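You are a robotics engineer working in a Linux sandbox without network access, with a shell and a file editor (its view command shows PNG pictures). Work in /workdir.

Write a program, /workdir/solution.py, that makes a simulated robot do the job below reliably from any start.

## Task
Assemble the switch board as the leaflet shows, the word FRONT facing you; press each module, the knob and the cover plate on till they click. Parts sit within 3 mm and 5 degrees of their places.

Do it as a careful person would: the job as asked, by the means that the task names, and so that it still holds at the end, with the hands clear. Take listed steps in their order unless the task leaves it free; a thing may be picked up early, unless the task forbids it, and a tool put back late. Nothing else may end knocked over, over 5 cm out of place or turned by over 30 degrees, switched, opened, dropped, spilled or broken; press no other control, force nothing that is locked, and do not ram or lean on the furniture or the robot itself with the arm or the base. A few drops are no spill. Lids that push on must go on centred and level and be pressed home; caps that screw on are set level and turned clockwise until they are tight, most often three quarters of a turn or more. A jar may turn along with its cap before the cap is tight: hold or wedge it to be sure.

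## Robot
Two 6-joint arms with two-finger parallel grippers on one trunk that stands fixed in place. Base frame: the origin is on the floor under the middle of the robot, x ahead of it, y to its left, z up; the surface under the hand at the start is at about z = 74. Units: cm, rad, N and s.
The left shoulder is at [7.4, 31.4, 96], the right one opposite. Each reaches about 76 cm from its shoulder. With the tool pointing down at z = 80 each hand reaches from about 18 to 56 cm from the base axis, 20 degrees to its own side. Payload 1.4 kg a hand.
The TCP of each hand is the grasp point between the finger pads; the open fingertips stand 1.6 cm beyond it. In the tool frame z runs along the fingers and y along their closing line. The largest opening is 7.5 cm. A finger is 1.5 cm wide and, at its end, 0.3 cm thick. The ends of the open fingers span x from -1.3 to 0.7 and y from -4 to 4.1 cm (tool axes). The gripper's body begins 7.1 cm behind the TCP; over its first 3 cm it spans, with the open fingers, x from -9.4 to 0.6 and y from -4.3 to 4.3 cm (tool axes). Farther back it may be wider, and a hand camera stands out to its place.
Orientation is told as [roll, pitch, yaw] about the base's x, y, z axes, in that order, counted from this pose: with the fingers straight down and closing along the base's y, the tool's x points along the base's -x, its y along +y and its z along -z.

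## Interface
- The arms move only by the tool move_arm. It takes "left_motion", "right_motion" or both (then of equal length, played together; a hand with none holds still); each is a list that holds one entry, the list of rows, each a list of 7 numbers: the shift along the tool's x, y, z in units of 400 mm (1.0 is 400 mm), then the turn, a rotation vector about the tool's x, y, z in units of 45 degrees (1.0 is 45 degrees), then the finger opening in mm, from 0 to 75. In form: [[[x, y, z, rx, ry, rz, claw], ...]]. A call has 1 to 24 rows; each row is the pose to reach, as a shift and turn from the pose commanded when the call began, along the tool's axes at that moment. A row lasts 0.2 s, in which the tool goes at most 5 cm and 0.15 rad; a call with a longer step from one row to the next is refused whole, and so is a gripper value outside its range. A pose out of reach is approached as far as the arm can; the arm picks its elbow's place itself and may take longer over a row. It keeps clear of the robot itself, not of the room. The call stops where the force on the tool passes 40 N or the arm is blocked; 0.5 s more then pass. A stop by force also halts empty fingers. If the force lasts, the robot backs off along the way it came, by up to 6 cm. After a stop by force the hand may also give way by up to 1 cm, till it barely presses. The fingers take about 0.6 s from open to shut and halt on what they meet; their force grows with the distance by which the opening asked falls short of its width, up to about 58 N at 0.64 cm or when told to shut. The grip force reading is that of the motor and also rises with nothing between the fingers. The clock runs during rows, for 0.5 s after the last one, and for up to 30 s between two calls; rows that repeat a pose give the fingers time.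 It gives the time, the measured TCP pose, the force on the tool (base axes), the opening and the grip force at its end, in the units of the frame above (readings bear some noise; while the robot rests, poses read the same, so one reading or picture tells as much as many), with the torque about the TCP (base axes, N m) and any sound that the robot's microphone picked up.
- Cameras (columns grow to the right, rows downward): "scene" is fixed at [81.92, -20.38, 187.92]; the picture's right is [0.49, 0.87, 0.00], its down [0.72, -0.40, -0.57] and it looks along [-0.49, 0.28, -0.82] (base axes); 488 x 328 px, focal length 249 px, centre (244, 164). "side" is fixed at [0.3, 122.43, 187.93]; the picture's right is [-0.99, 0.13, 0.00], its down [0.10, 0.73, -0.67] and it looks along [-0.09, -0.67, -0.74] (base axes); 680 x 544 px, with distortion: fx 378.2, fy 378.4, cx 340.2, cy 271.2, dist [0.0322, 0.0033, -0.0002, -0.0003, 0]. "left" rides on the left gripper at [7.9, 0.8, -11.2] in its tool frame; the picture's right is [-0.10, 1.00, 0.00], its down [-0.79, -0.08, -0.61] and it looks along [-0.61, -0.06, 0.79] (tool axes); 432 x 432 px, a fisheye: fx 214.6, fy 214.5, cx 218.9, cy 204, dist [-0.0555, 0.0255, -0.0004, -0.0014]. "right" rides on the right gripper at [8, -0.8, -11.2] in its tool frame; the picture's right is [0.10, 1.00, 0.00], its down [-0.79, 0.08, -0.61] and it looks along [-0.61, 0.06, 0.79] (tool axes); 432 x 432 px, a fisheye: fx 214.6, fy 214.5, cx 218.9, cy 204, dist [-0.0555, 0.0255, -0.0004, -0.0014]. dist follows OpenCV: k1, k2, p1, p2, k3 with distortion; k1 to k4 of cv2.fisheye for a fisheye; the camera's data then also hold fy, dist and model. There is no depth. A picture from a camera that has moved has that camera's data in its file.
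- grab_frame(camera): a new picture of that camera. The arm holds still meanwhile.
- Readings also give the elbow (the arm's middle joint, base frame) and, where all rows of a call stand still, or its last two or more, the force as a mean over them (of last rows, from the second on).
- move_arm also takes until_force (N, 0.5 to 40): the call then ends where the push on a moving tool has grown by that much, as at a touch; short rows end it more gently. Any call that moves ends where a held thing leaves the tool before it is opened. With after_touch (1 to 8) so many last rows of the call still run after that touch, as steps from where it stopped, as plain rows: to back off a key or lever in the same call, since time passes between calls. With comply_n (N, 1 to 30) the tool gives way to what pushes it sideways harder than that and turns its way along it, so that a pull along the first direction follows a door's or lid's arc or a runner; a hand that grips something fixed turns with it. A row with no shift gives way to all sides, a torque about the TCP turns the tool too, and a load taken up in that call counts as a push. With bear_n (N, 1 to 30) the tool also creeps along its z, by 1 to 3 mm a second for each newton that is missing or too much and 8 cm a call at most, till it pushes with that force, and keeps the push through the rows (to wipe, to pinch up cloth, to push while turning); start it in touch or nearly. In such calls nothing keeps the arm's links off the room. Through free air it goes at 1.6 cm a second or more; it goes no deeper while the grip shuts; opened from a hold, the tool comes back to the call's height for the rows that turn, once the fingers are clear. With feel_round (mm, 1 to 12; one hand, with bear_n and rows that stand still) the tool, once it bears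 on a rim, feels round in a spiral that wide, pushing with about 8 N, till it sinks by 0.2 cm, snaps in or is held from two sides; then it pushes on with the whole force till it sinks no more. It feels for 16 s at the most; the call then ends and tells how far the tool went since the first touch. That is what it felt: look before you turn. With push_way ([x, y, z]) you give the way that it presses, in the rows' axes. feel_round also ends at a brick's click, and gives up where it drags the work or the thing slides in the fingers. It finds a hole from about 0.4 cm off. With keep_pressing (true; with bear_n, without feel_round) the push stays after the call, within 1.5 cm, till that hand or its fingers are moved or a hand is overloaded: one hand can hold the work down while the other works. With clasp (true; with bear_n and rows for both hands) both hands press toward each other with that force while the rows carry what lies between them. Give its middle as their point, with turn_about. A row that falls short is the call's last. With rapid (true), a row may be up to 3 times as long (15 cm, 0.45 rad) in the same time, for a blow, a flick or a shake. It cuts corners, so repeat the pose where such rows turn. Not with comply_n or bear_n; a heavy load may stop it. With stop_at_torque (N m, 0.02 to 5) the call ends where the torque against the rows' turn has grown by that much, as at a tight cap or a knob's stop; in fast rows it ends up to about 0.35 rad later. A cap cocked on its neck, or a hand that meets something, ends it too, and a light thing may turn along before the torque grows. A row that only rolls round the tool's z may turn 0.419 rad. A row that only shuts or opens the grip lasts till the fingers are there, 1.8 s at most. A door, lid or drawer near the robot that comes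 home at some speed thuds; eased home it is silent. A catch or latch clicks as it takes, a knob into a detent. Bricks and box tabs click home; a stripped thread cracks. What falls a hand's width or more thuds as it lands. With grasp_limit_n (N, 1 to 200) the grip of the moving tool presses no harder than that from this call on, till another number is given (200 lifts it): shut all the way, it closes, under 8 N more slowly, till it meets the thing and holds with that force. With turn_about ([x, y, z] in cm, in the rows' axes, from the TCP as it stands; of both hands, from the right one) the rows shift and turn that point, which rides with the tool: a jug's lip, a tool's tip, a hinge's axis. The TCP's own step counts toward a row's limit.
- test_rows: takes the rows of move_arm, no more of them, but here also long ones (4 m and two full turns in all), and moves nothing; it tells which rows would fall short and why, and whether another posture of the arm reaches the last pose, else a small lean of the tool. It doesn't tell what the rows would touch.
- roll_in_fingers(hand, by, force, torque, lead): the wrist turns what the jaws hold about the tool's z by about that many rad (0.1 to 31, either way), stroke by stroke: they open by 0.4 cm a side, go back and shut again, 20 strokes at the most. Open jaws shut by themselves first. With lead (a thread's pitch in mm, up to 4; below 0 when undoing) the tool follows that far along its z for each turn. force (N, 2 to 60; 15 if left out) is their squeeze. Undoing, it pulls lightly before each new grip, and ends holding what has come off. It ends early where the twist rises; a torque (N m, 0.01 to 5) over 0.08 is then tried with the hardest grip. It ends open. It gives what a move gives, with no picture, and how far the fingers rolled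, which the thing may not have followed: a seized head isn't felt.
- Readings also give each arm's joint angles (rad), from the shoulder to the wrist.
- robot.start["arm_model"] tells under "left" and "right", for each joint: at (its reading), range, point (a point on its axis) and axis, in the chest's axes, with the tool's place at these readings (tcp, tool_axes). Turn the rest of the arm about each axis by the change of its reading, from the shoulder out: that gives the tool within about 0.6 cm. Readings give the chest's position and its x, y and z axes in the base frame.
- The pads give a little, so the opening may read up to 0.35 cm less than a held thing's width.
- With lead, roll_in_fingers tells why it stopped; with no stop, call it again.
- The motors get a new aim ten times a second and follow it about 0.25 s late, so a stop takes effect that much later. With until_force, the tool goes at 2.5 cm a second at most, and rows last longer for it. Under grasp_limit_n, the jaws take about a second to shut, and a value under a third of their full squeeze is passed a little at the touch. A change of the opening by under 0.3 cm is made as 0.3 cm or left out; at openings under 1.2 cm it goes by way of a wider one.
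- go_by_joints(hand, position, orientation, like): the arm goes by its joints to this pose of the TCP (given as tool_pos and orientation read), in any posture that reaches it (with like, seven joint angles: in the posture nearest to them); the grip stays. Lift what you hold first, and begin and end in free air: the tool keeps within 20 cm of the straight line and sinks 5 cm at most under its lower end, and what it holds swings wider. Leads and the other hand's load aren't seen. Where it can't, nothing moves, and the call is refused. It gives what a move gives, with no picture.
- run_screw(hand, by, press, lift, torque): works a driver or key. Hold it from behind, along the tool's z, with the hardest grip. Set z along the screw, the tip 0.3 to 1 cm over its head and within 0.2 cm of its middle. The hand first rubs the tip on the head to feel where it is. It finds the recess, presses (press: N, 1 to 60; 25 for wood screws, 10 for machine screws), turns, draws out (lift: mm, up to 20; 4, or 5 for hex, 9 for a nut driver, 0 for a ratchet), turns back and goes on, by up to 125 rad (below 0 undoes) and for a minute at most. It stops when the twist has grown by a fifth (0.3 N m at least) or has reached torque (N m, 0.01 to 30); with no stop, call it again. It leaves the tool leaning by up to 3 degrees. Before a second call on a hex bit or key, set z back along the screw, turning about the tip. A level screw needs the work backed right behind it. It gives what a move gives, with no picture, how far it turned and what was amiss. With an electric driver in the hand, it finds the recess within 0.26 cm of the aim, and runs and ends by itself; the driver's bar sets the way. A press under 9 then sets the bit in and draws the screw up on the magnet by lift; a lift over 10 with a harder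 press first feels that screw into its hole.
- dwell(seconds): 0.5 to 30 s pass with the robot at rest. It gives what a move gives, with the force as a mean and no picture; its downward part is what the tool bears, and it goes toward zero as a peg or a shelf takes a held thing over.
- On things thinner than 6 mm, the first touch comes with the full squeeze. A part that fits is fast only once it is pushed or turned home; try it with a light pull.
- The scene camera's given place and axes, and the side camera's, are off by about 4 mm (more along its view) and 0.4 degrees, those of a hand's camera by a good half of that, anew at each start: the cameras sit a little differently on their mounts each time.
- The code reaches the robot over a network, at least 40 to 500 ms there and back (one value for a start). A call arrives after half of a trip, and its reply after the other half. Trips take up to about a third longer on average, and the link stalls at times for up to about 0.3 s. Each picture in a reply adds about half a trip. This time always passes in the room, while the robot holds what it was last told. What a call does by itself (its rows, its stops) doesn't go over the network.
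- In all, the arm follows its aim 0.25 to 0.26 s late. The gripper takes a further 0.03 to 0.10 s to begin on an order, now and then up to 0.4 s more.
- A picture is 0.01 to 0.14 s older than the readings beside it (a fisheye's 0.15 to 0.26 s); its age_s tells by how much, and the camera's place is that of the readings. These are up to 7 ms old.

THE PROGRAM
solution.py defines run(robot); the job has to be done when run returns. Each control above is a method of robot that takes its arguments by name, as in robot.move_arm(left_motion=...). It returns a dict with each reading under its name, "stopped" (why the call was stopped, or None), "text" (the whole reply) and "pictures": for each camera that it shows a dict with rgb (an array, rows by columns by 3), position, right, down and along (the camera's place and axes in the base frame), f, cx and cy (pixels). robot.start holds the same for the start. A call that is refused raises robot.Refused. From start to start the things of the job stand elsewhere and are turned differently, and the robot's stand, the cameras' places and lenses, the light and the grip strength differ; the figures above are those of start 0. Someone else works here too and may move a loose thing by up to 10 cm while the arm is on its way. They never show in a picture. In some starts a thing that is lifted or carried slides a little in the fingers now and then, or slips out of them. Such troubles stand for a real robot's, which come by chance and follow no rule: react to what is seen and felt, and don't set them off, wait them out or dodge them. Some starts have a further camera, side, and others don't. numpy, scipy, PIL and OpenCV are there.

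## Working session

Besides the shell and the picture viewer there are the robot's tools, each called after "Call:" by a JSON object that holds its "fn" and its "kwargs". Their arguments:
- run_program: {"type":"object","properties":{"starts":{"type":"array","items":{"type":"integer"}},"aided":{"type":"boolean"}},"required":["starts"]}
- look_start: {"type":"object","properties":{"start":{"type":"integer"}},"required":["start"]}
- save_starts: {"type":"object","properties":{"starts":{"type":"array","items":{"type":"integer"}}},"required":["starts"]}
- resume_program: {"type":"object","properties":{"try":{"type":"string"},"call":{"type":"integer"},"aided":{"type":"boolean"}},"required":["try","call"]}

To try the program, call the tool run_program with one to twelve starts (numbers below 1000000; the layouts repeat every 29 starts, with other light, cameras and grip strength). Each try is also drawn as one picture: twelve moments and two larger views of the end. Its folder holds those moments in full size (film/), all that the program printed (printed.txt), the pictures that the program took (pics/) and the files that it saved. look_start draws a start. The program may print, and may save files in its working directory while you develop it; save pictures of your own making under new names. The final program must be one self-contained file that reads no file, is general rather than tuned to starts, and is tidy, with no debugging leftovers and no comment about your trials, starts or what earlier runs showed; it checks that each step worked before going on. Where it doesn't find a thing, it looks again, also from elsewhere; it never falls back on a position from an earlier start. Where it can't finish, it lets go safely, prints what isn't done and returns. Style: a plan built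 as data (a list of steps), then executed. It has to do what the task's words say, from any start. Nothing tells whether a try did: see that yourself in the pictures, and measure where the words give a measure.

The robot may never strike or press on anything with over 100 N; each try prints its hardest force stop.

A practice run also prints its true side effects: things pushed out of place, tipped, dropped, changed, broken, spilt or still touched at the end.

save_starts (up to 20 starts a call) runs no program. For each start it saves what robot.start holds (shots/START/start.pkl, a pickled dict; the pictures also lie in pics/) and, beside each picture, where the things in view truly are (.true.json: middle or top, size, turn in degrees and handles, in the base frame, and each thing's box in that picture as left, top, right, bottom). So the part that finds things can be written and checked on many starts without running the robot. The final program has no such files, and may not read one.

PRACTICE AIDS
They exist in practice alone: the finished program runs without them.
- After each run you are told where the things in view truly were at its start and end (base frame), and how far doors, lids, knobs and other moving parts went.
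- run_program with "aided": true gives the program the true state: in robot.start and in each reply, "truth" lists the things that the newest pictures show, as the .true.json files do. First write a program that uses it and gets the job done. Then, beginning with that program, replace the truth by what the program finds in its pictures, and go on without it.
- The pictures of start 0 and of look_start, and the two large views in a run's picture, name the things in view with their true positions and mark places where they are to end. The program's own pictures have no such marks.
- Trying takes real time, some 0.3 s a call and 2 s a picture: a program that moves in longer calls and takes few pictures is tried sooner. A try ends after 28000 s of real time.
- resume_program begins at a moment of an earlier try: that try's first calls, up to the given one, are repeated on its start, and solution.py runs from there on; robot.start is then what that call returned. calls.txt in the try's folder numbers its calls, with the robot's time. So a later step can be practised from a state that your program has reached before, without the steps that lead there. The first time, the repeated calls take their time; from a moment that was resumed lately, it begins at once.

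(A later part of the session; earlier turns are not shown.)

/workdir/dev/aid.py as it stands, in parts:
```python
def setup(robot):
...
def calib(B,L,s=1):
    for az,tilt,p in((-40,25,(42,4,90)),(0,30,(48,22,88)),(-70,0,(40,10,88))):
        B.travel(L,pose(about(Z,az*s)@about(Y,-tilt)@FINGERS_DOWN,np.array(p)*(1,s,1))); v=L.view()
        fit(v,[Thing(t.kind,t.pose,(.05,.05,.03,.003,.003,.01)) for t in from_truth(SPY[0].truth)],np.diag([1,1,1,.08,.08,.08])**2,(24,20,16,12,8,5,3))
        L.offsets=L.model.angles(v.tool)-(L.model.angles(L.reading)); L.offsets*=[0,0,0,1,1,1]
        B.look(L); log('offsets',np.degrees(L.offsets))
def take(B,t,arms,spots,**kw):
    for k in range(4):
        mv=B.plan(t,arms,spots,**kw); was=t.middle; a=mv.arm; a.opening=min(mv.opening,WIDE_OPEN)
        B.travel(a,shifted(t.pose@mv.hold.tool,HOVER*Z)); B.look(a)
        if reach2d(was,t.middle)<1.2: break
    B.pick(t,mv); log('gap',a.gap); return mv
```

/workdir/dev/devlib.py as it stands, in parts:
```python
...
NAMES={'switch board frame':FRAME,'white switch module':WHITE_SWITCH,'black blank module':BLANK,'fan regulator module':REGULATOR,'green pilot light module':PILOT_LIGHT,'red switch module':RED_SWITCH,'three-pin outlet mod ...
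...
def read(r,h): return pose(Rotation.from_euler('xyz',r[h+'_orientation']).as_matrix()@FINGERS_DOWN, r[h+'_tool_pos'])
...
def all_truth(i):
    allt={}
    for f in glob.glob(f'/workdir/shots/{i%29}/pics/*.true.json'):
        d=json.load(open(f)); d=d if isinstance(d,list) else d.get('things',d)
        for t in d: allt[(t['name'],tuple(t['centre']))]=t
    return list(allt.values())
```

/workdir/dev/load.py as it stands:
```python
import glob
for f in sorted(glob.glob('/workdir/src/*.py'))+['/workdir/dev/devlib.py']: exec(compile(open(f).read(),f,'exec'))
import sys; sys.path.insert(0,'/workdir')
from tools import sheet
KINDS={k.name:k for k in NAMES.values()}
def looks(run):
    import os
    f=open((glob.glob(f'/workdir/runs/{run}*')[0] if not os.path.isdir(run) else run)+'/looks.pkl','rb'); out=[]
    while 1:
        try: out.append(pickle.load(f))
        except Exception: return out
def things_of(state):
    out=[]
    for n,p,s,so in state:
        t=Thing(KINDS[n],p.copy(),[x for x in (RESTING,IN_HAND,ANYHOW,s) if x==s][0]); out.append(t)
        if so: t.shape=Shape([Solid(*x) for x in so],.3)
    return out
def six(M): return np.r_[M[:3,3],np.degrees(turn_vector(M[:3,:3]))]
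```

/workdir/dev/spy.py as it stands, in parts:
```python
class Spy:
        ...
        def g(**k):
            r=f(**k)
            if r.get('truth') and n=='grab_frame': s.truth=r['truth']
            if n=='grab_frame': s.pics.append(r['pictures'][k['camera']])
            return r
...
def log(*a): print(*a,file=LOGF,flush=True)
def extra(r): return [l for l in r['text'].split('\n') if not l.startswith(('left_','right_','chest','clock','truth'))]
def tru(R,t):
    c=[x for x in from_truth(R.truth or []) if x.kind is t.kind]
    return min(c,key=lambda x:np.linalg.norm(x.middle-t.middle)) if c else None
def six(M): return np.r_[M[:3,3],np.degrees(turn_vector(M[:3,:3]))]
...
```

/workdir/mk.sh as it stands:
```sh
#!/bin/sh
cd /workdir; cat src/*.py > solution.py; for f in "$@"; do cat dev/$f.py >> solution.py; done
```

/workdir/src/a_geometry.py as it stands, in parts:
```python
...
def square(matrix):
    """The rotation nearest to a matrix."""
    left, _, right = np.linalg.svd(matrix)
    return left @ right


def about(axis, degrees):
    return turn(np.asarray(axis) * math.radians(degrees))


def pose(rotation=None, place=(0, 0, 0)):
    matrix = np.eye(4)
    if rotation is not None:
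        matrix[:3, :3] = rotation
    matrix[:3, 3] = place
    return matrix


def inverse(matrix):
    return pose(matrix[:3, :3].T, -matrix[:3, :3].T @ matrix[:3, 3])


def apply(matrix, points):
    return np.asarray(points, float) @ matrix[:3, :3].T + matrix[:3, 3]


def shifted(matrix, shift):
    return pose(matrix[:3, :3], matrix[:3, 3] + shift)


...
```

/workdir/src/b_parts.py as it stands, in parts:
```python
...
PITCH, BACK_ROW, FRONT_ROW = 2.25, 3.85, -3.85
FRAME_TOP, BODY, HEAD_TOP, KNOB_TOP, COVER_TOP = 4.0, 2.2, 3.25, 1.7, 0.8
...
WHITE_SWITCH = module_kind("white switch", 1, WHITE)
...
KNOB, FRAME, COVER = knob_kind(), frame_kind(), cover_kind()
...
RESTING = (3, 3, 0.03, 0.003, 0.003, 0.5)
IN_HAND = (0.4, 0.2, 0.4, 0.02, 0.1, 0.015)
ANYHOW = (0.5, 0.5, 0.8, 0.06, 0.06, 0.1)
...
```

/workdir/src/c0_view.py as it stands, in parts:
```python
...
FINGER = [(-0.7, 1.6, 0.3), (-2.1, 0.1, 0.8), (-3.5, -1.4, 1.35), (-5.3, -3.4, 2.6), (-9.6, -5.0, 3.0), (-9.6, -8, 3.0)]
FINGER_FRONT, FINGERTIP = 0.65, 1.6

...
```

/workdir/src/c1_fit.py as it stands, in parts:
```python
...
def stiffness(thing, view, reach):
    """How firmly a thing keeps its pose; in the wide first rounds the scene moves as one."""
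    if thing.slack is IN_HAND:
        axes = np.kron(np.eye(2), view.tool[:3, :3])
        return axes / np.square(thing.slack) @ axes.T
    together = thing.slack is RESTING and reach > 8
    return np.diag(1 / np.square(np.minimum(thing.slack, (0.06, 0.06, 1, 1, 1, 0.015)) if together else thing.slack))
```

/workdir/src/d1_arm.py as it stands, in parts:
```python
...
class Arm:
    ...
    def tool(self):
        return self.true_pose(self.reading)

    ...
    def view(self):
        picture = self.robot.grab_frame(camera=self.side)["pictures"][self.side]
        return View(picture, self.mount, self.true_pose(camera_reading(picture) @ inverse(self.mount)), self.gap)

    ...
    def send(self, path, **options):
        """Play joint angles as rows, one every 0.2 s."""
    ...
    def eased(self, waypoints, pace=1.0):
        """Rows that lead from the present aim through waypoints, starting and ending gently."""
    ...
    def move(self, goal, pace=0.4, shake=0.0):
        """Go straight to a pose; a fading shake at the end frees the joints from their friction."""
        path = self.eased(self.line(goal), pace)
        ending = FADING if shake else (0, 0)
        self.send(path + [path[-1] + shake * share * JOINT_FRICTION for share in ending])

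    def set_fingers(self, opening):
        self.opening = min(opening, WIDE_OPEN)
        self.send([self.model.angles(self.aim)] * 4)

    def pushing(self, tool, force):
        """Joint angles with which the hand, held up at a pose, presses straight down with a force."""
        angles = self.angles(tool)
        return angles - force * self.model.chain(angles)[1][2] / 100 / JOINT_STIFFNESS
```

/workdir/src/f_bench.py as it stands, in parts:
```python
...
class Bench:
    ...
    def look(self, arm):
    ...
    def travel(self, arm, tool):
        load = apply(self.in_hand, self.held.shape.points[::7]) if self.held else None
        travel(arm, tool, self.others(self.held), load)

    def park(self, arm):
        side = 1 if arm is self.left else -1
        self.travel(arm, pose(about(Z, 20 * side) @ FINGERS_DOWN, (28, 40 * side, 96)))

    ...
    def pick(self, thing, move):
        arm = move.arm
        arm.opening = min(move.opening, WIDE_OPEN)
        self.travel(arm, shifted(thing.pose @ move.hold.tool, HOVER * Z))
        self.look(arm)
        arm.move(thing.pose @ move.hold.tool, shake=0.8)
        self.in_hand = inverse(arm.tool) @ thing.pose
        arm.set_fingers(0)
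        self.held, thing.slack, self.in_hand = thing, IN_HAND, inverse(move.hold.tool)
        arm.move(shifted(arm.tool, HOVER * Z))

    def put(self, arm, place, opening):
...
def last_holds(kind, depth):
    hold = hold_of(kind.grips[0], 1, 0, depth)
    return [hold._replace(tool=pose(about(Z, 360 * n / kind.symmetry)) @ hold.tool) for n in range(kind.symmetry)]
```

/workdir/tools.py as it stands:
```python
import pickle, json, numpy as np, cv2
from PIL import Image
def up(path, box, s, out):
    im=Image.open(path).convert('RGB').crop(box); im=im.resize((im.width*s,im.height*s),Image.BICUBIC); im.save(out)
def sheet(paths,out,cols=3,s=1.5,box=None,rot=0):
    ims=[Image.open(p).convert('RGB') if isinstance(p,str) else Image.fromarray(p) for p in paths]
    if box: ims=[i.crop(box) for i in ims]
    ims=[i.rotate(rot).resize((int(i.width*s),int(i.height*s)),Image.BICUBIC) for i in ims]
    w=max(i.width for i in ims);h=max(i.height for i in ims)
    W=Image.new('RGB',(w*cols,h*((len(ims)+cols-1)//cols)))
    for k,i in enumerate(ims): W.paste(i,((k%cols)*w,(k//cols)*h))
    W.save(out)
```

```bash
cd /workdir && cut -c1-330 runs/011_start30/log.txt
```

```text
offsets [ 0.01 -0.14 -0.11  0.98  2.19 -0.06]
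offsets [ 0.01 -0.12 -0.1   0.94  1.92  0.27]
offsets [-0.01 -0.07 -0.05  1.31  2.04  0.39]
gap 1.89
frame [ 30.99   2.72  74.01  -0.12  -0.03 -90.44] [ 31.2   2.6  74.    0.    0.  -91. ]
gap 4.43
start seen [ 0.59 -0.14  1.47  0.43 -1.41  0.57] true [ 0.36 -0.24  1.75] inh [ 0.15 -0.1   0.16  0.2  -1.04 -0.4 ] [-2.1, 2.8, 0.0] ["left joints allow a turn about the tool's z of: [1.222, -2.967]"]
sync cover tray [ 51.81 -31.09  74.69] [ 52.5 -29.3  74.7]
aim seen [ 0.02 -0.18  0.6  -0.15  0.68  0.22] true [-0.01 -0.25  0.65] inh [ 0.2  -0.1   0.03  0.4  -0.37 -0.63] [-0.2, 1.6, 0.2] ["left joints allow a turn about the tool's z of: [1.222, -2.967]"]
aim seen [-0.38 -0.18  0.49 -0.17  1.81  0.19] true [-0.31 -0.15  0.45] inh [ 0.28 -0.16 -0.16  0.41  1.12 -0.69] [-0.9, 1.8, -0.6] ["left joints allow a turn about the tool's z of: [1.047, -2.967]"]
down 0 0 seen [-0.14 -0.02 -0.64  0.01  2.89 -0.15] true [-0.01 -0.05 -0.65] inh [ 0.2  -0.16 -0.07  0.49  3.49 -0.78] [0.2, -0.2, 0.5] ["left joints allow a turn about the tool's z of: [1.047, -2.967]"]
start seen [ 0.26 -0.03  0.92 -0.03 -4.46 -0.09] true [ 0.25 -0.04  0.75] inh [ 0.37 -0.16 -0.24  0.56 -1.14 -0.84] [1.3, -0.6, -0.2] ["left joints allow a turn about the tool's z of: [1.047, -3.142]"]
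aim seen [ 0.04  0.08  0.35 -0.06 -0.75  0.31] true [0.09 0.05 0.15] inh [ 0.4  -0.16 -0.23  0.63 -1.96 -0.89] [-0.5, 0.7, -0.4] ["left joints allow a turn about the tool's z of: [1.222, -2.967]"]
aim seen [ 0.19 -0.11  0.33 -0.07  0.6  -0.15] true [ 0.32 -0.04  0.25] inh [ 0.36 -0.18 -0.18  0.58 -1.4  -0.91] [-1.9, 1.4, 0.8] ["left joints allow a turn about the tool's z of: [1.222, -2.967]"]
down 0.15 0 seen [ 0.3   0.04  0.13  0.48  0.24 -0.24] true [0.42 0.06 0.05] inh [ 0.35 -0.18 -0.17  0.5  -1.33 -0.81] [0.7, -1.5, 4.3] ["left joints allow a turn about the tool's z of: [1.222, -2.967]"]
sync red switch [52.1  20.14 75.98] [52.8  18.8  75.97]
feel seen [ 0.45  0.09  0.17  3.79 -0.84 -0.5 ] true [ 0.45 -0.04  0.15] inh [ 0.31 -0.15 -0.11  0.61 -1.31 -0.79] [0.1, -3.1, 11.7] ["left joints allow a turn about the tool's z of: [1.222, -2.967]", 'the left tool went since the first touch: [-0.17, -0.04, 0.09]']
start seen [ 0.4   0.08  0.13  0.36 -1.42 -0.24] true [0.36 0.06 0.05] inh [ 0.36 -0.16 -0.18  0.63 -1.55 -0.72] [-1.3, 0.3, 5.6] ["left joints allow a turn about the tool's z of: [1.047, -2.967]"]
aim seen [ 0.42  0.08  0.11  0.02 -0.98 -0.38] true [0.39 0.06 0.05] inh [ 0.34 -0.17 -0.14  0.48 -1.5  -0.68] [-2.1, -1.8, 8.2] ["left joints allow a turn about the tool's z of: [1.047, -2.967]"]
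aim seen [ 0.4   0.05  0.15 -0.23 -1.37 -0.44] true [0.39 0.06 0.05] inh [ 0.36 -0.18 -0.17  0.51 -1.59 -0.65] [-1.4, -1.4, 9.9] ["left joints allow a turn about the tool's z of: [1.047, -2.967]"]
down 0 0.2 seen [ 0.4   0.07  0.13  0.   -1.16 -0.37] true [0.39 0.06 0.05] inh [ 0.35 -0.18 -0.16  0.49 -1.55 -0.65] [-2.6, -2.1, 14.9] ["left joints allow a turn about the tool's z of: [1.047, -2.967]"]
feel seen [0.36 0.14 0.15 0.73 1.2  0.51] true [0.45 0.16 0.05] inh [ 0.35 -0.19 -0.15  0.55 -1.79 -0.65] [4.1, -2.5, 11.3] ["left joints allow a turn about the tool's z of: [1.222, -2.967]", 'the left tool went since the first touch: [0.02, -0.08, 0.02]']
start seen [ 0.37  0.17  0.11  0.33  0.18 -0.05] true [0.38 0.16 0.05] inh [ 0.33 -0.16 -0.13  0.51 -1.55 -0.58] [1.3, -1.3, 6.0] ["left joints allow a turn about the tool's z of: [1.222, -2.967]"]
aim seen [ 0.38  0.16  0.06  0.72 -0.74 -0.4 ] true [0.35 0.16 0.05] inh [ 0.3  -0.17 -0.1   0.43 -1.2  -0.55] [1.1, -1.4, 8.4] ["left joints allow a turn about the tool's z of: [1.222, -2.967]"]
sync red switch [51.93 20.05 75.98] [52.8  18.8  75.97]
aim seen [ 0.38  0.17  0.09  0.54 -1.68 -0.23] true [ 0.35  0.16 -0.05] inh [ 0.33 -0.16 -0.13  0.39 -1.65 -0.54] [2.5, -0.9, 8.3] ["left joints allow a turn about the tool's z of: [1.222, -2.967]"]
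down -0.3 0 seen [ 0.41  0.17  0.02  0.82 -1.16 -0.06] true [0.35 0.16 0.05] inh [ 0.28 -0.14 -0.06  0.38 -1.33 -0.55] [2.0, -0.6, 13.7] ["left joints allow a turn about the tool's z of: [1.222, -2.967]"]
feel seen [ 0.49  0.15  0.1   1.79 -1.35  0.39] true [0.49 0.06 0.05] inh [ 0.32 -0.16 -0.11  0.31 -1.7  -0.46] [3.9, -0.3, 10.9] ["left joints allow a turn about the tool's z of: [1.222, -2.967]", 'the left tool went since the first touch: [-0.08, -0.11, 0.03]']
start seen [ 0.31 -0.39  0.07 -0.05 -0.39 -0.61] true [ 0.29 -0.34  0.05] inh [ 0.31 -0.21 -0.1   0.42 -1.56 -0.47] [-0.2, -0.2, 4.8] ["left joints allow a turn about the tool's z of: [1.222, -2.967]"]
aim seen [ 0.32 -0.4   0.04 -0.16 -0.4  -0.34] true [ 0.29 -0.34  0.05] inh [ 0.3  -0.19 -0.08  0.71 -1.39 -0.49] [1.5, 0.1, 8.2] ["left joints allow a turn about the tool's z of: [1.222, -2.967]"]
aim seen [ 0.35 -0.52  0.06  0.27 -0.26 -0.64] true [ 0.3  -0.54  0.05] inh [ 0.32 -0.18 -0.12  0.62 -1.39 -0.4 ] [1.3, 0.7, 6.4] ["left joints allow a turn about the tool's z of: [1.222, -2.967]"]
down 0 -0.4 seen [ 0.33 -0.52  0.1   0.62 -0.57 -0.61] true [ 0.3  -0.54  0.05] inh [ 0.34 -0.18 -0.16  0.53 -1.5  -0.37] [2.2, 0.1, 14.2] ["left joints allow a turn about the tool's z of: [1.222, -2.967]"]
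feel seen [ 0.17 -0.89  0.19  0.07  0.88 -0.42] true [ 0.23 -0.84  0.05] inh [ 0.39 -0.17 -0.24  0.53 -1.9  -0.34] [3.2, -2.4, 11.8] ["left joints allow a turn about the tool's z of: [1.222, -2.967]", 'the left tool went since the first touch: [-0.36, 0.04, 0.0]']
start seen [ 0.19 -0.9   0.12 -0.93 -0.56 -0.22] true [ 0.23 -0.84 -0.05] inh [ 0.38 -0.17 -0.2   0.54 -2.19 -0.36] [2.0, -0.7, 5.8] ["left joints allow a turn about the tool's z of: [1.222, -2.967]"]
aim seen [ 0.16 -0.93  0.09 -2.57  0.15 -0.07] true [ 0.29 -0.84 -0.05] inh [ 0.4  -0.17 -0.2   0.52 -2.39 -0.25] [0.8, -0.6, 9.7] ["left joints allow a turn about the tool's z of: [1.222, -2.967]"]
aim seen [ 0.14 -0.92  0.14 -2.57  0.16 -0.1 ] true [ 0.29 -0.84 -0.05] inh [ 0.42 -0.17 -0.26  0.42 -2.46 -0.18] [-0.9, 1.7, 9.7] ["left joints allow a turn about the tool's z of: [1.222, -2.967]"]
down 0.3 0.3 seen [ 0.15 -0.92  0.14 -2.08  0.05  0.05] true [ 0.26 -0.84 -0.05] inh [ 0.42 -0.17 -0.25  0.27 -2.49 -0.12] [-1.4, 0.7, 15.8] ["left joints allow a turn about the tool's z of: [1.222, -2.967]"]
feel seen [ 0.13 -0.93  0.17 -0.13 -0.59 -0.56] true [ 0.23 -0.94  0.05] inh [ 0.41 -0.17 -0.24  0.32 -2.46 -0.18] [2.2, -1.9, 11.3] ["left joints allow a turn about the tool's z of: [1.222, -2.967]", 'the left tool went since the first touch: [-0.13, 0.05, 0.04]']
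start seen [ 0.1  -0.92  0.19 -2.96 -0.98 -0.01] true [ 0.19 -0.85 -0.05] inh [ 0.45 -0.18 -0.3   0.16 -2.82 -0.06] [1.5, -2.4, 8.2] ["left joints allow a turn about the tool's z of: [1.222, -2.967]"]
aim seen [ 0.1  -0.92  0.17 -2.19 -1.76  0.14] true [ 0.16 -0.85 -0.05] inh [ 0.44 -0.18 -0.28  0.08 -2.95  0.03] [1.8, -0.5, 9.3] ["left joints allow a turn about the tool's z of: [1.222, -2.967]"]
aim seen [ 0.09 -0.92  0.22 -2.61 -1.26  0.19] true [ 0.19 -0.84 -0.05] inh [ 0.47 -0.18 -0.34  0.01 -3.14  0.15] [3.2, -3.2, 11.2] ["left joints allow a turn about the tool's z of: [1.222, -2.967]"]
down 0 0 seen [ 0.09 -0.92  0.21 -1.92 -1.35  0.22] true [ 0.16 -0.84 -0.05] inh [ 0.47 -0.18 -0.32 -0.08 -3.16  0.21] [1.4, -1.4, 16.9] ["left joints allow a turn about the tool's z of: [1.222, -2.967]"]
feel seen [ 0.1  -0.94  0.18  0.09 -2.07 -0.1 ] true [ 0.1  -0.95 -0.05] inh [ 0.43 -0.19 -0.25  0.01 -2.87  0.08] [0.7, -2.2, 11.9] ["left joints allow a turn about the tool's z of: [1.222, -2.967]", 'the left tool went since the first touch: [-0.12, 0.07, 0.03]']
deep seen [ 0.1  -0.92  0.19 -1.43 -1.36  0.01] true [ 0.16 -0.85 -0.05] inh [ 0.46 -0.18 -0.3  -0.07 -3.27  0.16] [0.9, -3.5, 22.8] ["left joints allow a turn about the tool's z of: [1.222, -2.967]"]
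free [ 0.37 -0.99  0.06 -1.24 -1.64 -2.63] [{'name': 'white switch module', 'centre': [33.4, 8.9, 79.7], 'size': [2.2, 4.5, 3.5], 'yaw': -89.0, 'tilt': 49, 'foot_top_z': [76.8, 82.7]}]
3 [ 0.92 -1.43  0.61] [0.5, -2.9, 11.2] ["left joints allow a turn about the tool's z of: [1.047, -2.967]"]
6 [ 0.9  -1.45  0.7 ] [-0.6, -1.8, 15.3] ["left joints allow a turn about the tool's z of: [1.047, -2.967]"]
10 [ 0.88 -1.46  0.75] [1.1, -4.8, 18.9] ["left joints allow a turn about the tool's z of: [1.047, -2.967]"]
15 [ 0.89 -1.53  0.86] [0.9, -4.4, 23.7] ["left joints allow a turn about the tool's z of: [1.047, -2.967]"]
20 [ 0.87 -1.55  0.94] [-2.0, -2.3, 27.7] ["left joints allow a turn about the tool's z of: [1.047, -2.967]"]
25 [ 0.98 -1.72  1.36] [-3.5, -2.0, 30.9] ["left joints allow a turn about the tool's z of: [1.047, -3.142]"]
30 [ 0.95 -1.73  1.43] [-1.6, -1.6, 35.9] ["left joints allow a turn about the tool's z of: [1.047, -3.142]"]
end [ 0.79 -1.1  -0.11 -2.31 -1.62 -2.92] [{'name': 'white switch module', 'centre': [34.0, 9.1, 78.9], 'size': [2.2, 4.5, 3.5], 'yaw': -88.0, 'tilt': 36, 'foot_top_z': [76.2, 81.7]}]
```

```bash
cd /workdir && python3 - <<'EOF'
import re
p='src/c1_fit.py'; s=open(p).read()
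s=s.replace('''        axes = np.kron(np.eye(2), view.tool[:3, :3])
        return axes / np.square(thing.slack) @ axes.T
''','''        at_pads = np.kron(np.eye(2), view.tool[:3, :3].T)
        at_pads[:3, 3:] = np.cross(apply(view.tool, PADS) - thing.pose[:3, 3], view.tool[:3, :3].T)
        return at_pads.T / np.square(thing.slack) @ at_pads
''')
open(p,'w').write(s)
p='src/c0_view.py'; s=open(p).read()
s=s.replace("FINGER_FRONT, FINGERTIP = 0.65, 1.6","FINGER_FRONT, FINGERTIP, PADS = 0.65, 1.6, (0, 0, 1.1)")
open(p,'w').write(s)
p='src/b_parts.py'; s=open(p).read()
s=s.replace("IN_HAND = (0.4, 0.2, 0.4, 0.02, 0.1, 0.015)","IN_HAND = (0.025, 0.15, 0.3, 0.02, 0.08, 0.02)")
open(p,'w').write(s)
p='src/f_bench.py'; s=open(p).read()
s=s.replace('''        self.in_hand = inverse(arm.tool) @ thing.pose
        arm.set_fingers(0)
        self.held, thing.slack, self.in_hand = thing, IN_HAND, inverse(move.hold.tool)
''','''        self.look(arm)
        self.in_hand = inverse(arm.tool) @ thing.pose
        arm.set_fingers(0)
        self.held, thing.slack = thing, IN_HAND
''')
open(p,'w').write(s)
p='dev/spy.py'; s=open(p).read()
s=s.replace("'truth'))]","'truth','left joints','right joints'))]")
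open(p,'w').write(s)
EOF
python3 - <<'EOF'
import numpy as np
r=np.array([1.,2,3]); w=np.array([.3,-.2,.5]); from scipy.spatial.transform import Rotation as R
A=R.random().as_matrix()
print(np.cross(r,A.T)@w, A.T@np.cross(w,r))
EOF
cat > dev/e8.py <<'EOF'
def run(robot):
    R,B=setup(robot); L=B.left; fr=[t for t in B.things if t.kind is FRAME][0]
    B.park(B.right); calib(B,L)
    goal=pose(about(Z,-90),(31.2,3,74))
    while 1:
        mv=take(B,fr,[L],[(31.2,3)],goal=goal); B.put(L,mv.target,mv.opening); B.look(L); log('frame',six(fr.pose),six(tru(R,fr).pose))
        if mv.target is goal: break
    m=min([t for t in B.things if t.kind is WHITE_SWITCH and t.pose[2,2]>.9],key=lambda t:t.pose[0,3])
    mv=take(B,m,[L],[(30,30)],last_holds=last_holds(m.kind,.4))
    if B.in_hand[1,1]<0: B.in_hand=B.in_hand@pose(about(Z,180))
    H=last_holds(m.kind,.4)[0].tool
    slot=lambda h=0: fr.pose@pose(None,(-2.5*PITCH,BACK_ROW,FRAME_TOP+h))
    sy=-1
    def at(s,x,y,z):
        r=about(Y,12*s)@about(X,-sy*6*s); c=np.array([.9,2*sy,0])
        return slot()@pose(r,c+(.075+x+E[0],sy*(.06+y)+E[1],z)-r@c)@inverse(B.in_hand)
    E=[0,0]
    B.travel(L,at(1,-.2,-.3,1.5))
    def rep(tag):
        v=B.look(L); t=tru(R,m); f=tru(R,fr); c=(.9,2*sy,0)
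        log(tag,'corner',apply(inverse(slot())@m.pose,c)-c,six(inverse(slot())@m.pose)[3:],'err',(m.middle-fr.middle)-(t.middle-f.middle),'inh',six(B.in_hand@H),L.reply['left_ft_force'],extra(L.reply))
    for E in((0,0),(.15,0),(0,.2),(-.25,0),(0,-.2),(0,.4),(-.4,0),(0,0)):
        rep('start')
        for i in range(2): L.move(at(1,-.2,-.3,.4),shake=.8); rep('aim')
        L.move(at(1,-.2,-.3,-.4),pace=.15); rep(f'down {E}')
        L.move(at(1,.3,.3,-.6),pace=.15); rep('side')
        L.move(at(0,.3,.3,-.9),pace=.15); rep('upright')
        L.move(at(0,-.075,-.06,-1.0),pace=.15,shake=.6); rep('centre')
        L.move(at(0,-.075,-.06,1.0))
    L.move(at(1,-.2,-.3,.4),shake=.8); rep('aim')
    way=[at(1,-.2,-.3,-.4),at(1,.3,.3,-.6),at(0,.3,.3,-.9),at(0,-.075,-.06,-1.2)]
    for w in way: L.move(w,pace=.15)
    for z in (-1.4,-1.7,-2,-2.3,-2.6): L.move(at(0,-.075,-.06,z),pace=.15,shake=.5); rep(f'deep {z}')
    L.set_fingers(5.8); B.held=None; m.slack=ANYHOW; L.move(shifted(L.tool,3*Z))
    def rep(tag):
        v=B.look(L); log(tag,six(inverse(slot(0))@m.pose),[t for t in R.truth if 'white' in t['name'] and t['centre'][0]<40])
    rep('free')
    L.set_fingers(0); top=slot(1.05+FINGERTIP)@pose(about(Y,180))
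    L.move(shifted(top,Z),shake=.8)
    for F in(3,6,10,15,20,25,30):
        L.send(L.eased([L.pushing(top,F)],.2)); log(F,(inverse(top)@L.tool)[:3,3],L.reply['left_ft_force'],extra(L.reply))
    L.move(shifted(top,3*Z)); L.set_fingers(7); rep('end')
EOF
./mk.sh devlib spy aid e8
```

```text
[-0.39761469 -1.57680063  0.84593281] [-0.39761469 -1.57680063  0.84593281]
```

Call:
{"fn": "run_program", "kwargs": {"starts": [30], "aided": true}}

```text
start 30: the program ran to its end; ended at 307 s after 254 calls; force stops 0; side effects: none; picture: runs/012_start30/film.png
truly, at the start (base frame, cm): switch board frame middle [46.1, -3.1, 76.0], turned 177.0 degrees; white switch module middle [52.8, 24.8, 76.1], turned -90.0 degrees; white switch module middle [44.6, 30.8, 76.1], turned -90.0 degrees; black blank module middle [41.7, 39.0, 75.0], turned 104.0 degrees; white switch module middle [50.7, 11.3, 75.5], turned 79.0 degrees; fan regulator module middle [61.0, 29.8, 76.5], turned -90.0 degrees; green pilot light module middle [44.6, 12.8, 76.0], turned -90.0 degrees; red switch module middle [52.8, 18.8, 76.1], turned -90.0 degrees; three-pin outlet module middle [61.0, 21.3, 76.0], turned -90.0 degrees; white switch module middle [47.9, 17.8, 75.5], turned 13.0 degrees; black blank module middle [43.3, 23.3, 75.4], turned -98.0 degrees; round fan knob middle [62.8, 13.4, 75.2], turned -36.0 degrees; brown cover plate middle [52.5, -29.3, 76.6], turned -87.0 degrees; module tray middle [52.8, 21.8, 74.7], turned -90.0 degrees; cover tray middle [52.5, -29.3, 75.1], turned -87.0 degrees
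truly, at the end (base frame, cm): switch board frame middle [29.6, 2.4, 76.0], turned -88.0 degrees; white switch module middle [52.8, 24.8, 76.1], turned -90.0 degrees; white switch module middle [33.3, 8.1, 77.5], turned -88.0 degrees; black blank module middle [41.7, 39.0, 75.0], turned 104.0 degrees; white switch module middle [50.7, 11.3, 75.5], turned 79.0 degrees; fan regulator module middle [61.0, 29.8, 76.5], turned -90.0 degrees; green pilot light module middle [44.6, 12.8, 76.0], turned -90.0 degrees; red switch module middle [52.8, 18.8, 76.1], turned -90.0 degrees; three-pin outlet module middle [61.0, 21.3, 76.0], turned -90.0 degrees; white switch module middle [47.9, 17.8, 75.5], turned 13.0 degrees; black blank module middle [43.3, 23.3, 75.4], turned -98.0 degrees; round fan knob middle [62.8, 13.4, 75.2], turned -36.0 degrees; brown cover plate middle [52.5, -29.3, 76.6], turned -87.0 degrees; module tray middle [52.8, 21.8, 74.7], turned -90.0 degrees; cover tray middle [52.5, -29.3, 75.1], turned -87.0 degrees
```

```bash
cd /workdir && cut -c1-250 runs/012_start30/log.txt | sed 's/  */ /g'
```

```text
offsets [ 0.01 -0.12 -0.1 0.97 2.21 -0.06]
offsets [ 0.01 -0.11 -0.1 0.97 1.82 0.24]
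offsets [-0. -0.08 -0.05 1.38 1.99 0.35]
gap 1.87
frame [ 30.97 2.7 74. -0.11 -0.02 -90.23] [ 31.2 2.6 74. 0. 0. -90. ]
gap 4.41
start corner [ 0.49 -0.73 1.52] [ 5.77 10.38 5.44] err [-0.03 0.02 -0.11] inh [-0.17 -0.16 0.11 0.02 -0.9 -0.29] [-1.6, 2.3, -0.3] []
aim corner [-0. 0.02 0.21] [ 5.68 11.77 -0.65] err [ 0.01 0.07 -0.12] inh [-0.17 -0.15 0.12 0.19 -1.22 -0.31] [1.1, -0.3, -0.3] []
aim corner [-0.43 0.19 0.29] [ 5.69 16.31 -0.41] err [-0.03 0.16 -0.11] inh [-0.24 -0.17 0.09 0.34 2.92 -0.3 ] [1.9, -1.5, -1.7] []
down (0, 0) corner [-0.24 0.04 -0.5 ] [ 6.02 13.39 -0.83] err [-0.09 0.15 -0.11] inh [-0.25 -0.19 0.07 0.33 3.57 -0.13] [0.6, -2.3, -0.8] []
side corner [-0.18 0.02 -0.6 ] [ 6.29 13.5 -0.48] err [-0. 0.08 -0.1 ] inh [-0.25 -0.18 0.09 0.26 4.19 -0.05] [1.9, -1.5, -0.3] []
upright corner [-0.11 -0.03 -0.81] [0.95 1.14 0.23] err [-0. 0.02 -0.13] inh [-0.25 -0.18 0.09 0.27 3.97 -0.05] [1.3, -0.8, 0.2] []
centre corner [-0.13 -0.02 -0.77] [0.3 0.41 0.41] err [ 0.04 0.06 -0.04] inh [-0.25 -0.17 0.08 0.26 4.11 -0.01] [-0.9, 0.6, 0.7] []
start corner [ 0.07 -0.04 0.74] [-0.09 -3.01 -0.18] err [-0.07 0.06 0. ] inh [-0.18 -0.18 0.06 0.36 0.42 0.16] [-0.6, -0.4, -0.8] []
aim corner [0.21 0.22 0.23] [ 5.74 10.32 -0.42] err [ 0.01 0.01 -0.13] inh [-0.16 -0.15 0.07 0.38 -0.79 0.1 ] [-0.6, 0.0, 0.6] []
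aim corner [0.11 0.25 0.36] [ 5.82 11.53 -0.41] err [ 0.05 0.07 -0.09] inh [-0.15 -0.14 0.08 0.49 -1.01 0.03] [-0.2, -0.2, -0.5] []
down (0.15, 0) corner [ 0.15 0.31 -0.17] [ 5.84 11.51 -0.41] err [ 0. 0.03 -0.11] inh [-0.15 -0.14 0.09 0.49 -1.03 0.03] [0.0, -0.1, -0.3] []
side corner [ 0.19 -0.05 -0.29] [ 6.03 12.22 -0.39] err [ 0.04 0.07 -0.11] inh [-0.15 -0.13 0.09 0.57 -1.08 -0.05] [0.5, 1.4, 1.2] []
upright corner [-0.08 -0.04 -0.79] [ 1.05 5.25 -0.03] err [ 0. 0.06 -0.06] inh [-0.21 -0.17 0.07 0.57 2.72 0.08] [1.2, -0.5, 0.4] []
centre corner [-0.09 -0.05 -0.74] [ 0.31 0.6 -0.18] err [ 0.01 0.1 -0. ] inh [-0.21 -0.18 0.05 0.52 2.65 0.18] [0.6, -2.0, 2.0] []
start corner [0.19 0.05 0.72] [ 0.05 -2.54 -0.48] err [ 0.01 -0.07 -0.01] inh [-0.16 -0.19 0.05 0.64 -0.13 0.15] [0.1, 0.4, -2.0] []
aim corner [0.08 0.51 0.23] [ 5.89 10.84 -0.49] err [ 0.08 0.04 -0.12] inh [-0.14 -0.13 0.06 0.65 -0.97 0.13] [1.2, -0.1, -0.1] []
sync outlet [60. 22.42 75.99] [61. 21.3 75.98]
aim corner [-0.08 0.36 0.28] [ 5.82 10.79 -0.53] err [ 0.05 0. -0.08] inh [-0.12 -0.12 0.07 0.74 -2.18 -0.1 ] [-1.0, 1.9, -0.8] []
down (0, 0.2) corner [-0.19 0.47 -0.19] [ 5.62 12.94 -0.45] err [ 0.05 0.04 -0.13] inh [-0.15 -0.13 0.07 0.79 -0.53 -0.03] [-1.0, 0.0, 0.3] []
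side corner [ 0.09 0.02 -0.54] [ 5.7 11.52 -0.52] err [ 0.01 0. -0.08] inh [-0.12 -0.12 0.07 0.82 -1.86 0.02] [2.1, -0.6, -0.3] []
upright corner [-0.08 -0.02 -0.79] [ 0.61 5.44 -0. ] err [ 0.01 0.07 -0.07] inh [-0.2 -0.13 0.05 0.8 2.64 0.09] [-0.2, -0.5, 1.0] []
centre corner [-0.11 -0.03 -0.75] [-0.01 0.69 -0.19] err [ 0.02 0.13 -0.02] inh [-0.21 -0.14 0.04 0.75 2.87 0.18] [0.3, -0.3, 1.5] []
start corner [-0. -0.03 0.59] [-0.5 -3.35 0.07] err [-0.03 -0.07 0.02] inh [-0.13 -0.18 0.04 0.86 -0.88 0.25] [-0.9, 0.5, -2.5] []
aim corner [-0.38 0.28 0.13] [ 5.67 14.02 -0.11] err [ 0. -0.01 -0.11] inh [-0.18 -0.14 0.04 0.91 1.38 0.07] [0.2, -0.4, -0.7] []
aim corner [-0.5 0.18 0.37] [ 5.89 13.33 -0.69] err [-0. 0. -0.06] inh [-0.19 -0.15 0.02 0.98 2.54 0.22] [0.1, -0.5, 0.2] []
down (-0.25, 0) corner [-0.29 0.08 -0.28] [ 5.94 9.91 -0.75] err [-0.02 0.01 -0.04] inh [-0.14 -0.14 0.02 1.14 -0.06 0.09] [1.5, -0.8, 1.8] []
side corner [ 0.09 0.02 -0.57] [ 6.44 9.66 -0.69] err [ 0.03 -0.07 -0.12] inh [-0.1 -0.11 0.05 1.01 -2.14 0.21] [0.2, 0.7, 0.4] []
upright corner [-0.11 -0.03 -0.77] [ 1.03 5.61 -0.07] err [ 0.02 0.08 -0.05] inh [-0.2 -0.13 0.04 0.97 2.95 0.28] [-1.5, 0.2, 0.0] []
centre corner [-0.12 -0.03 -0.71] [ 0.23 -0.44 0.1 ] err [-0.05 0.07 -0. ] inh [-0.2 -0.14 0.02 0.89 2.92 0.37] [3.1, -2.2, 1.4] []
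start corner [0.25 0.14 0.84] [-0.19 -3.51 -0.3 ] err [-0.06 -0.02 -0.02] inh [-0.12 -0.15 0.01 0.92 -0.73 0.51] [-1.5, 0.8, -0.2] []
aim corner [ 0.12 -0.04 0.24] [ 5.84 11.29 -0.53] err [-0.04 0.08 -0.02] inh [-0.11 -0.14 0.02 1.1 -1.08 0.52] [0.0, 0.2, -0.5] []
aim corner [-0.04 -0.03 0.36] [ 5.71 11.55 -0.56] err [-0.04 0.04 0. ] inh [-0.1 -0.14 0.01 1.27 -1.49 0.53] [0.3, -0.5, -1.2] []
down (0, -0.2) corner [-0.19 -0.02 -0.25] [ 5.59 13.38 -0.46] err [-0.03 0.12 -0.09] inh [-0.13 -0.13 0.01 1.22 0.17 0.47] [-0.8, 1.0, 0.0] []
side corner [ 0.05 0.02 -0.61] [ 6.39 10.17 -1.01] err [ 0.06 -0.02 -0.06] inh [-0.07 -0.11 0.01 1.13 -2.48 0.59] [2.5, -1.0, -0.9] []
upright corner [-0.12 -0.04 -0.75] [ 0.94 6.2 -0.36] err [ 0.03 0.01 -0.01] inh [-0.17 -0.13 0.01 1.15 2.53 0.59] [0.5, -1.2, 1.0] []
centre corner [-0.13 -0.05 -0.7 ] [0.89 0.57 0.02] err [0.02 0.09 0.05] inh [-0.17 -0.13 -0.01 1.11 2.71 0.64] [-0.7, -0.5, 1.1] []
start corner [ 0.13 -0. 0.68] [ 0.48 -3.16 -0.63] err [-0.05 -0.04 0.06] inh [-0.1 -0.15 -0.01 1.2 -0.99 0.62] [0.1, -0.3, -0.7] []
aim corner [0.12 0.62 0.28] [ 5.7 11.29 -0.66] err [0.02 0.06 0.02] inh [-0.09 -0.11 -0.01 1.26 -1.21 0.53] [0.5, -0.6, -1.3] []
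sync outlet [59.12 21.48 75.98] [61. 21.3 75.98]
aim corner [-0.06 0.64 0.35] [ 5.76 11.51 -0.29] err [ 0.04 0.03 -0. ] inh [-0.08 -0.09 -0.01 1.37 -1.73 0.31] [-0.1, 1.0, 0.4] []
down (0, 0.4) corner [ 0.04 0.68 -0.18] [ 5.81 11.06 -0.28] err [-0.02 0.05 -0.03] inh [-0.07 -0.09 -0. 1.45 -2.14 0.18] [0.5, 0.4, 1.5] []
side corner [ 0.06 -0.01 -0.49] [ 5.59 12.09 -0.69] err [-0.01 0.07 -0.04] inh [-0.06 -0.09 -0.01 1.51 -2.44 0.25] [-1.1, 2.0, -0.1] []
upright corner [-0.08 -0.03 -0.69] [ 0.43 5.67 -0.12] err [-0. 0.04 0.03] inh [-0.14 -0.1 -0.02 1.43 1.77 0.38] [0.9, -0.9, 0.9] []
centre corner [-0.14 -0.04 -0.67] [-0.32 1.03 0.04] err [0.01 0.12 0.05] inh [-0.16 -0.12 -0.03 1.36 2.68 0.52] [-2.0, 1.7, 1.0] []
start corner [0.11 0.37 0.84] [-0.1 -3.42 0. ] err [0.02 0.03 0.09] inh [-0.09 -0.11 -0.03 1.32 -0.82 0.54] [-0.4, -0.2, -0.5] []
aim corner [-0.44 0.29 0.45] [ 5.78 13.76 -0.09] err [0.06 0.05 0.02] inh [-0.14 -0.1 -0.02 1.55 1.4 0.22] [-0.1, 0.4, -0.7] []
aim corner [-0.49 0.06 0.39] [ 5.83 11.96 -0.69] err [0.03 0.04 0.05] inh [-0.13 -0.11 -0.03 1.61 1.21 0.2 ] [-0.5, 0.9, -0.1] []
down (-0.4, 0) corner [-0.32 0.11 -0.16] [ 6.02 9.09 -0.98] err [ 0.07 -0.04 -0.03] inh [-0.08 -0.1 -0.02 1.53 -1.48 0.35] [0.1, -0.1, 0.5] []
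side corner [-0.22 -0.03 -0.35] [ 6.39 13.22 0.25] err [0.02 0.05 0.04] inh [-0.11 -0.09 -0.01 1.72 0.12 -0.07] [-0.7, 2.9, 0.7] []
upright corner [-0.24 -0.06 0.07] [ 1.62 2.1 -0.42] err [ 0.03 -0. 0.07] inh [-0.13 -0.1 -0.04 1.65 1.14 0.05] [1.4, -1.3, 5.8] []
centre corner [-0.21 -0.03 0.17] [ 0.48 -0.99 0.08] err [-0.01 -0.03 0.07] inh [-0.11 -0.1 -0.04 1.61 0.15 0.14] [-2.0, -0.7, 6.5] []
start corner [-0.5 -0.12 0.75] [0.02 2.13 0.13] err [0.03 0.06 0.09] inh [-0.16 -0.1 -0.03 1.38 2.61 0.33] [-0.4, 0.3, -0.2] []
aim corner [0.1 0.26 0.23] [ 5.72 8.47 -0.85] err [ 0.06 -0.04 0.03] inh [-0.09 -0.1 -0.05 1.38 -0.84 0.45] [-0.4, -0.7, 0.1] []
aim corner [-0.07 0.15 0.36] [ 5.95 10.82 -0.53] err [ 0.04 -0.04 0. ] inh [-0.06 -0.09 -0.03 1.39 -2.04 0.36] [-0.4, 2.1, -0.4] []
down (0, 0) corner [-0.25 0.12 -0.25] [ 5.62 12.16 -0.4 ] err [ 0.01 -0. -0.01] inh [-0.07 -0.1 -0.03 1.56 -1.5 0.28] [-1.4, 1.9, 0.5] []
side corner [ 0.07 -0.04 -0.37] [ 5.96 11.61 -0.55] err [-0.06 -0.01 -0.01] inh [-0.05 -0.1 -0.04 1.65 -2.16 0.3 ] [1.4, 1.0, 1.5] []
upright corner [-0.07 -0.04 -0.65] [ 1. 4.7 -0.19] err [-0.05 0.07 0.06] inh [-0.12 -0.11 -0.05 1.52 1.05 0.46] [0.6, -1.6, 1.3] []
centre corner [-0.12 -0.04 -0.66] [ 0.32 1.62 -0.04] err [-0.04 0.11 0.09] inh [-0.14 -0.1 -0.05 1.48 2.1 0.49] [-1.3, 0.2, 0.5] []
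aim corner [0.18 0.3 0.32] [ 5.93 8.5 -1.27] err [-0.05 0.1 0.03] inh [-0.08 -0.11 -0.07 1.45 -0.87 0.65] [-0.9, 0.2, -2.3] []
deep -1.4 corner [-0.18 -0.02 -0.75] [ 0.13 3.83 -0.37] err [0.04 0.13 0.02] inh [-0.15 -0.12 -0.04 1.43 3.03 0.7 ] [0.4, -1.9, 3.6] []
deep -1.7 corner [-0.18 -0.02 -0.77] [0.4 0.96 0.02] err [0.02 0.13 0.07] inh [-0.16 -0.11 -0.05 1.37 3.37 0.7 ] [-0.3, -1.6, 5.6] []
deep -2 corner [-0.18 -0.01 -0.78] [0.43 0.61 0. ] err [0.04 0.13 0.05] inh [-0.16 -0.1 -0.05 1.35 3.32 0.68] [0.4, -1.4, 4.2] []
deep -2.3 corner [-0.18 -0.02 -0.79] [ 0.47 0.61 -0.08] err [0.03 0.14 0.04] inh [-0.16 -0.12 -0.05 1.3 3.32 0.74] [-2.4, 1.1, 8.2] []
deep -2.6 corner [-0.21 0. -1.29] [ 0.31 1.19 -0.25] err [-0.06 0.14 0.04] inh [-0.17 -0.14 -0.06 1.37 3.79 0.68] [-2.3, 0.9, 7.0] []
free [-0.17 -0. -1.32 0.66 1.95 -0.58] [{'name': 'white switch module', 'centre': [33.3, 8.1, 78.4], 'size': [2.2, 4.5, 3.5], 'yaw': -88.0, 'tilt': 2, 'foot_top_z': [76.5, 80.2]}]
3 [-0.11 0.2 -1.25] [-2.1, 1.4, 8.2] []
6 [-0.13 0.17 -1.22] [0.2, 0.1, 11.8] []
10 [-0.09 0.2 -1.05] [-0.9, -0.5, 15.8] []
15 [-0.11 0.17 -0.98] [-2.3, 1.3, 18.9] []
20 [-0.09 0.16 -0.7 ] [-2.7, 1.0, 22.7] []
25 [-0.12 0.07 -0.3 ] [-2.3, 0.9, 25.7] ['heard: snap']
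30 [ 0.09 -0.16 0.05] [-0.9, 0.4, 28.8] []
end [ 0.31 0.01 -1.9 0.36 0.35 0.99] [{'name': 'white switch module', 'centre': [33.3, 8.1, 77.5], 'size': [2.2, 4.5, 3.5], 'yaw': -88.0, 'tilt': 0, 'foot_top_z': [75.8, 79.3]}]
```

```bash
cd /workdir && python3 - <<'EOF'
exec(open('dev/load.py').read())
from collections import Counter
C=Counter()
for st in range(29):
    for t in all_truth(st):
        if t['name'] in NAMES: C[(t['name'],t['tilt'],round(t['foot_top_z'][0],1))]+=1
for k in sorted(C): print(k,C[k],end='; ')
print()
for st in range(29):
    T=all_truth(st); g=lambda n:[t for t in T if t['name']==n][0]
    print(st,g('brown cover plate')['centre'][:2],g('brown cover plate')['yaw'],g('module tray')['centre'][:2],g('module tray')['yaw'],g('switch board frame')['centre'][:2],[(t['name'][:3],t['centre'][:2]) for t in T if t['name'] in NAMES and t['centre'][0]<40])
print(Counter(t['name'] for st in range(29) for t in all_truth(st) if t['name'] not in NAMES))
EOF
```

```text
('black blank module', 0, 74.4) 23; ('black blank module', 85, 73.8) 4; ('black blank module', 85, 74.2) 31; ('brown cover plate', 0, 76.2) 29; ('cover tray', 0, 74.0) 27; ('fan regulator module', 0, 74.4) 29; ('green pilot light module', 0, 74.4) 11; ('green pilot light module', 85, 73.8) 1; ('green pilot light module', 85, 74.2) 17; ('module tray', 0, 74.0) 17; ('red switch module', 0, 74.4) 16; ('red switch module', 85, 73.8) 3; ('red switch module', 85, 74.2) 10; ('round fan knob', 0, 74.0) 1; ('round fan knob', 0, 74.4) 28; ('switch board frame', 0, 74.0) 29; ('three-pin outlet module', 0, 74.4) 29; ('white switch module', 0, 74.4) 57; ('white switch module', 85, 73.8) 7; ('white switch module', 85, 74.2) 50; ('white switch module', 86, 74.2) 1; ('white switch module', 89, 74.4) 1; 
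0 [52.3, -20.5] -95.0 [52.8, 31.8] -90.0 [55.9, 6.1] [('whi', [31.5, 44.0])]Traceback (most recent call last):
  File "<stdin>", line 11, in <module>
  File "<stdin>", line 10, in <lambda>
IndexError: list index out of range
```

```bash
cd /workdir && python3 - <<'EOF'
exec(open('dev/load.py').read())
from collections import Counter
for st in range(29):
    T=all_truth(st); g=lambda n:([t for t in T if t['name']==n]+[dict(centre=[0,0],yaw=0)])[0]
    print(st,*g('brown cover plate')['centre'][:2],g('brown cover plate')['yaw'],'|',*g('module tray')['centre'][:2],'|',*g('switch board frame')['centre'][:2],*[(t['name'][:3],*t['centre'][:2]) for t in T if t['name'] in NAMES and t['centre'][0]<42],end=' ## ')
print(Counter(t['name'] for st in range(29) for t in all_truth(st) if t['name'] not in NAMES))
print([(t['name'],t['centre']) for st in range(29) for t in all_truth(st) if t['name'] not in NAMES and t['centre'][0]<75 and abs(t['centre'][1])<68])
EOF
```

```text
0 52.3 -20.5 -95.0 | 52.8 31.8 | 55.9 6.1 ('whi', 31.5, 44.0) ## 1 52.5 -29.3 -87.0 | 0 0 | 46.1 -3.1 ('bla', 41.7, 39.0) ## 2 52.7 -33.4 -88.0 | 0 0 | 53.0 -7.8 ## 3 52.0 -37.8 -97.0 | 52.8 11.8 | 51.6 -13.8 ## 4 52.8 -24.2 -90.0 | 52.1 25.3 | 56.9 -0.3 ## 5 53.5 -40.2 -87.0 | 0 0 | 53.7 -14.2 ## 6 52.8 -37.3 -96.0 | 52.8 16.8 | 56.3 -11.1 ## 7 52.7 -33.0 -93.0 | 0 0 | 57.1 -8.9 ('whi', 36.0, 34.0) ## 8 51.9 -33.7 -85.0 | 0 0 | 49.7 -8.4 ('gre', 26.9, 23.7) ## 9 57.5 -24.2 -92.0 | 0 0 | 55.2 1.0 ## 10 52.7 -30.8 -85.0 | 52.6 21.2 | 56.7 -4.5 ## 11 52.2 -28.6 -99.0 | 0 0 | 50.0 -2.7 ## 12 52.2 -27.7 -90.0 | 52.8 21.8 | 52.6 -2.8 ('bla', 34.2, 34.6) ## 13 53.1 -31.4 -94.0 | 0 0 | 46.9 -7.0 ## 14 51.8 -27.1 -88.0 | 0 0 | 53.1 -0.3 ('whi', 39.9, 42.4) ## 15 53.3 -21.8 -91.0 | 52.8 31.8 | 56.0 4.6 ## 16 58.2 -32.6 -86.0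 | 0 0 | 51.0 -2.6 ## 17 51.9 -20.7 -94.0 | 0 0 | 47.8 5.2 ## 18 52.1 -31.3 -87.0 | 52.8 21.8 | 56.6 -4.7 ## 19 57.2 -30.6 -83.0 | 0 0 | 55.5 -4.0 ## 20 53.1 -28.6 -89.0 | 52.5 21.0 | 55.8 -4.6 ('red', 33.9, 39.9) ## 21 53.4 -25.5 -89.0 | 52.8 25.0 | 52.5 -1.4 ## 22 53.3 -36.6 -88.0 | 52.8 16.8 | 53.5 -10.2 ('whi', 40.2, 32.4) ## 23 52.4 -29.5 -99.0 | 53.1 23.8 | 51.9 -0.6 ## 24 53.0 -33.3 -91.0 | 52.8 16.8 | 49.2 -8.9 ('red', 34.8, 35.0) ## 25 52.2 -33.8 -97.0 | 52.8 21.8 | 55.6 -3.4 ## 26 52.3 -22.7 -88.0 | 52.8 26.8 | 49.7 2.0 ## 27 53.2 -39.2 -94.0 | 52.8 11.9 | 52.9 -14.2 ## 28 52.5 -26.2 -91.0 | 52.8 21.8 | 45.1 -2.8 ## Counter({'yellow t-shirt': 28})
[('yellow t-shirt', [40.4, 66.7, 76.8]), ('yellow t-shirt', [40.4, 61.7, 76.8]), ('yellow t-shirt', [40.4, 61.7, 76.8]), ('yellow t-shirt', [40.4, 66.7, 76.8]), ('yellow t-shirt', [40.4, 66.7, 76.8]), ('yellow t-shirt', [40.4, 66.7, 76.8]), ('yellow t-shirt', [40.4, 66.7, 76.8]), ('yellow t-shirt', [40.4, 66.7, 76.8]), ('yellow t-shirt', [40.4, 61.7, 76.8])]
```

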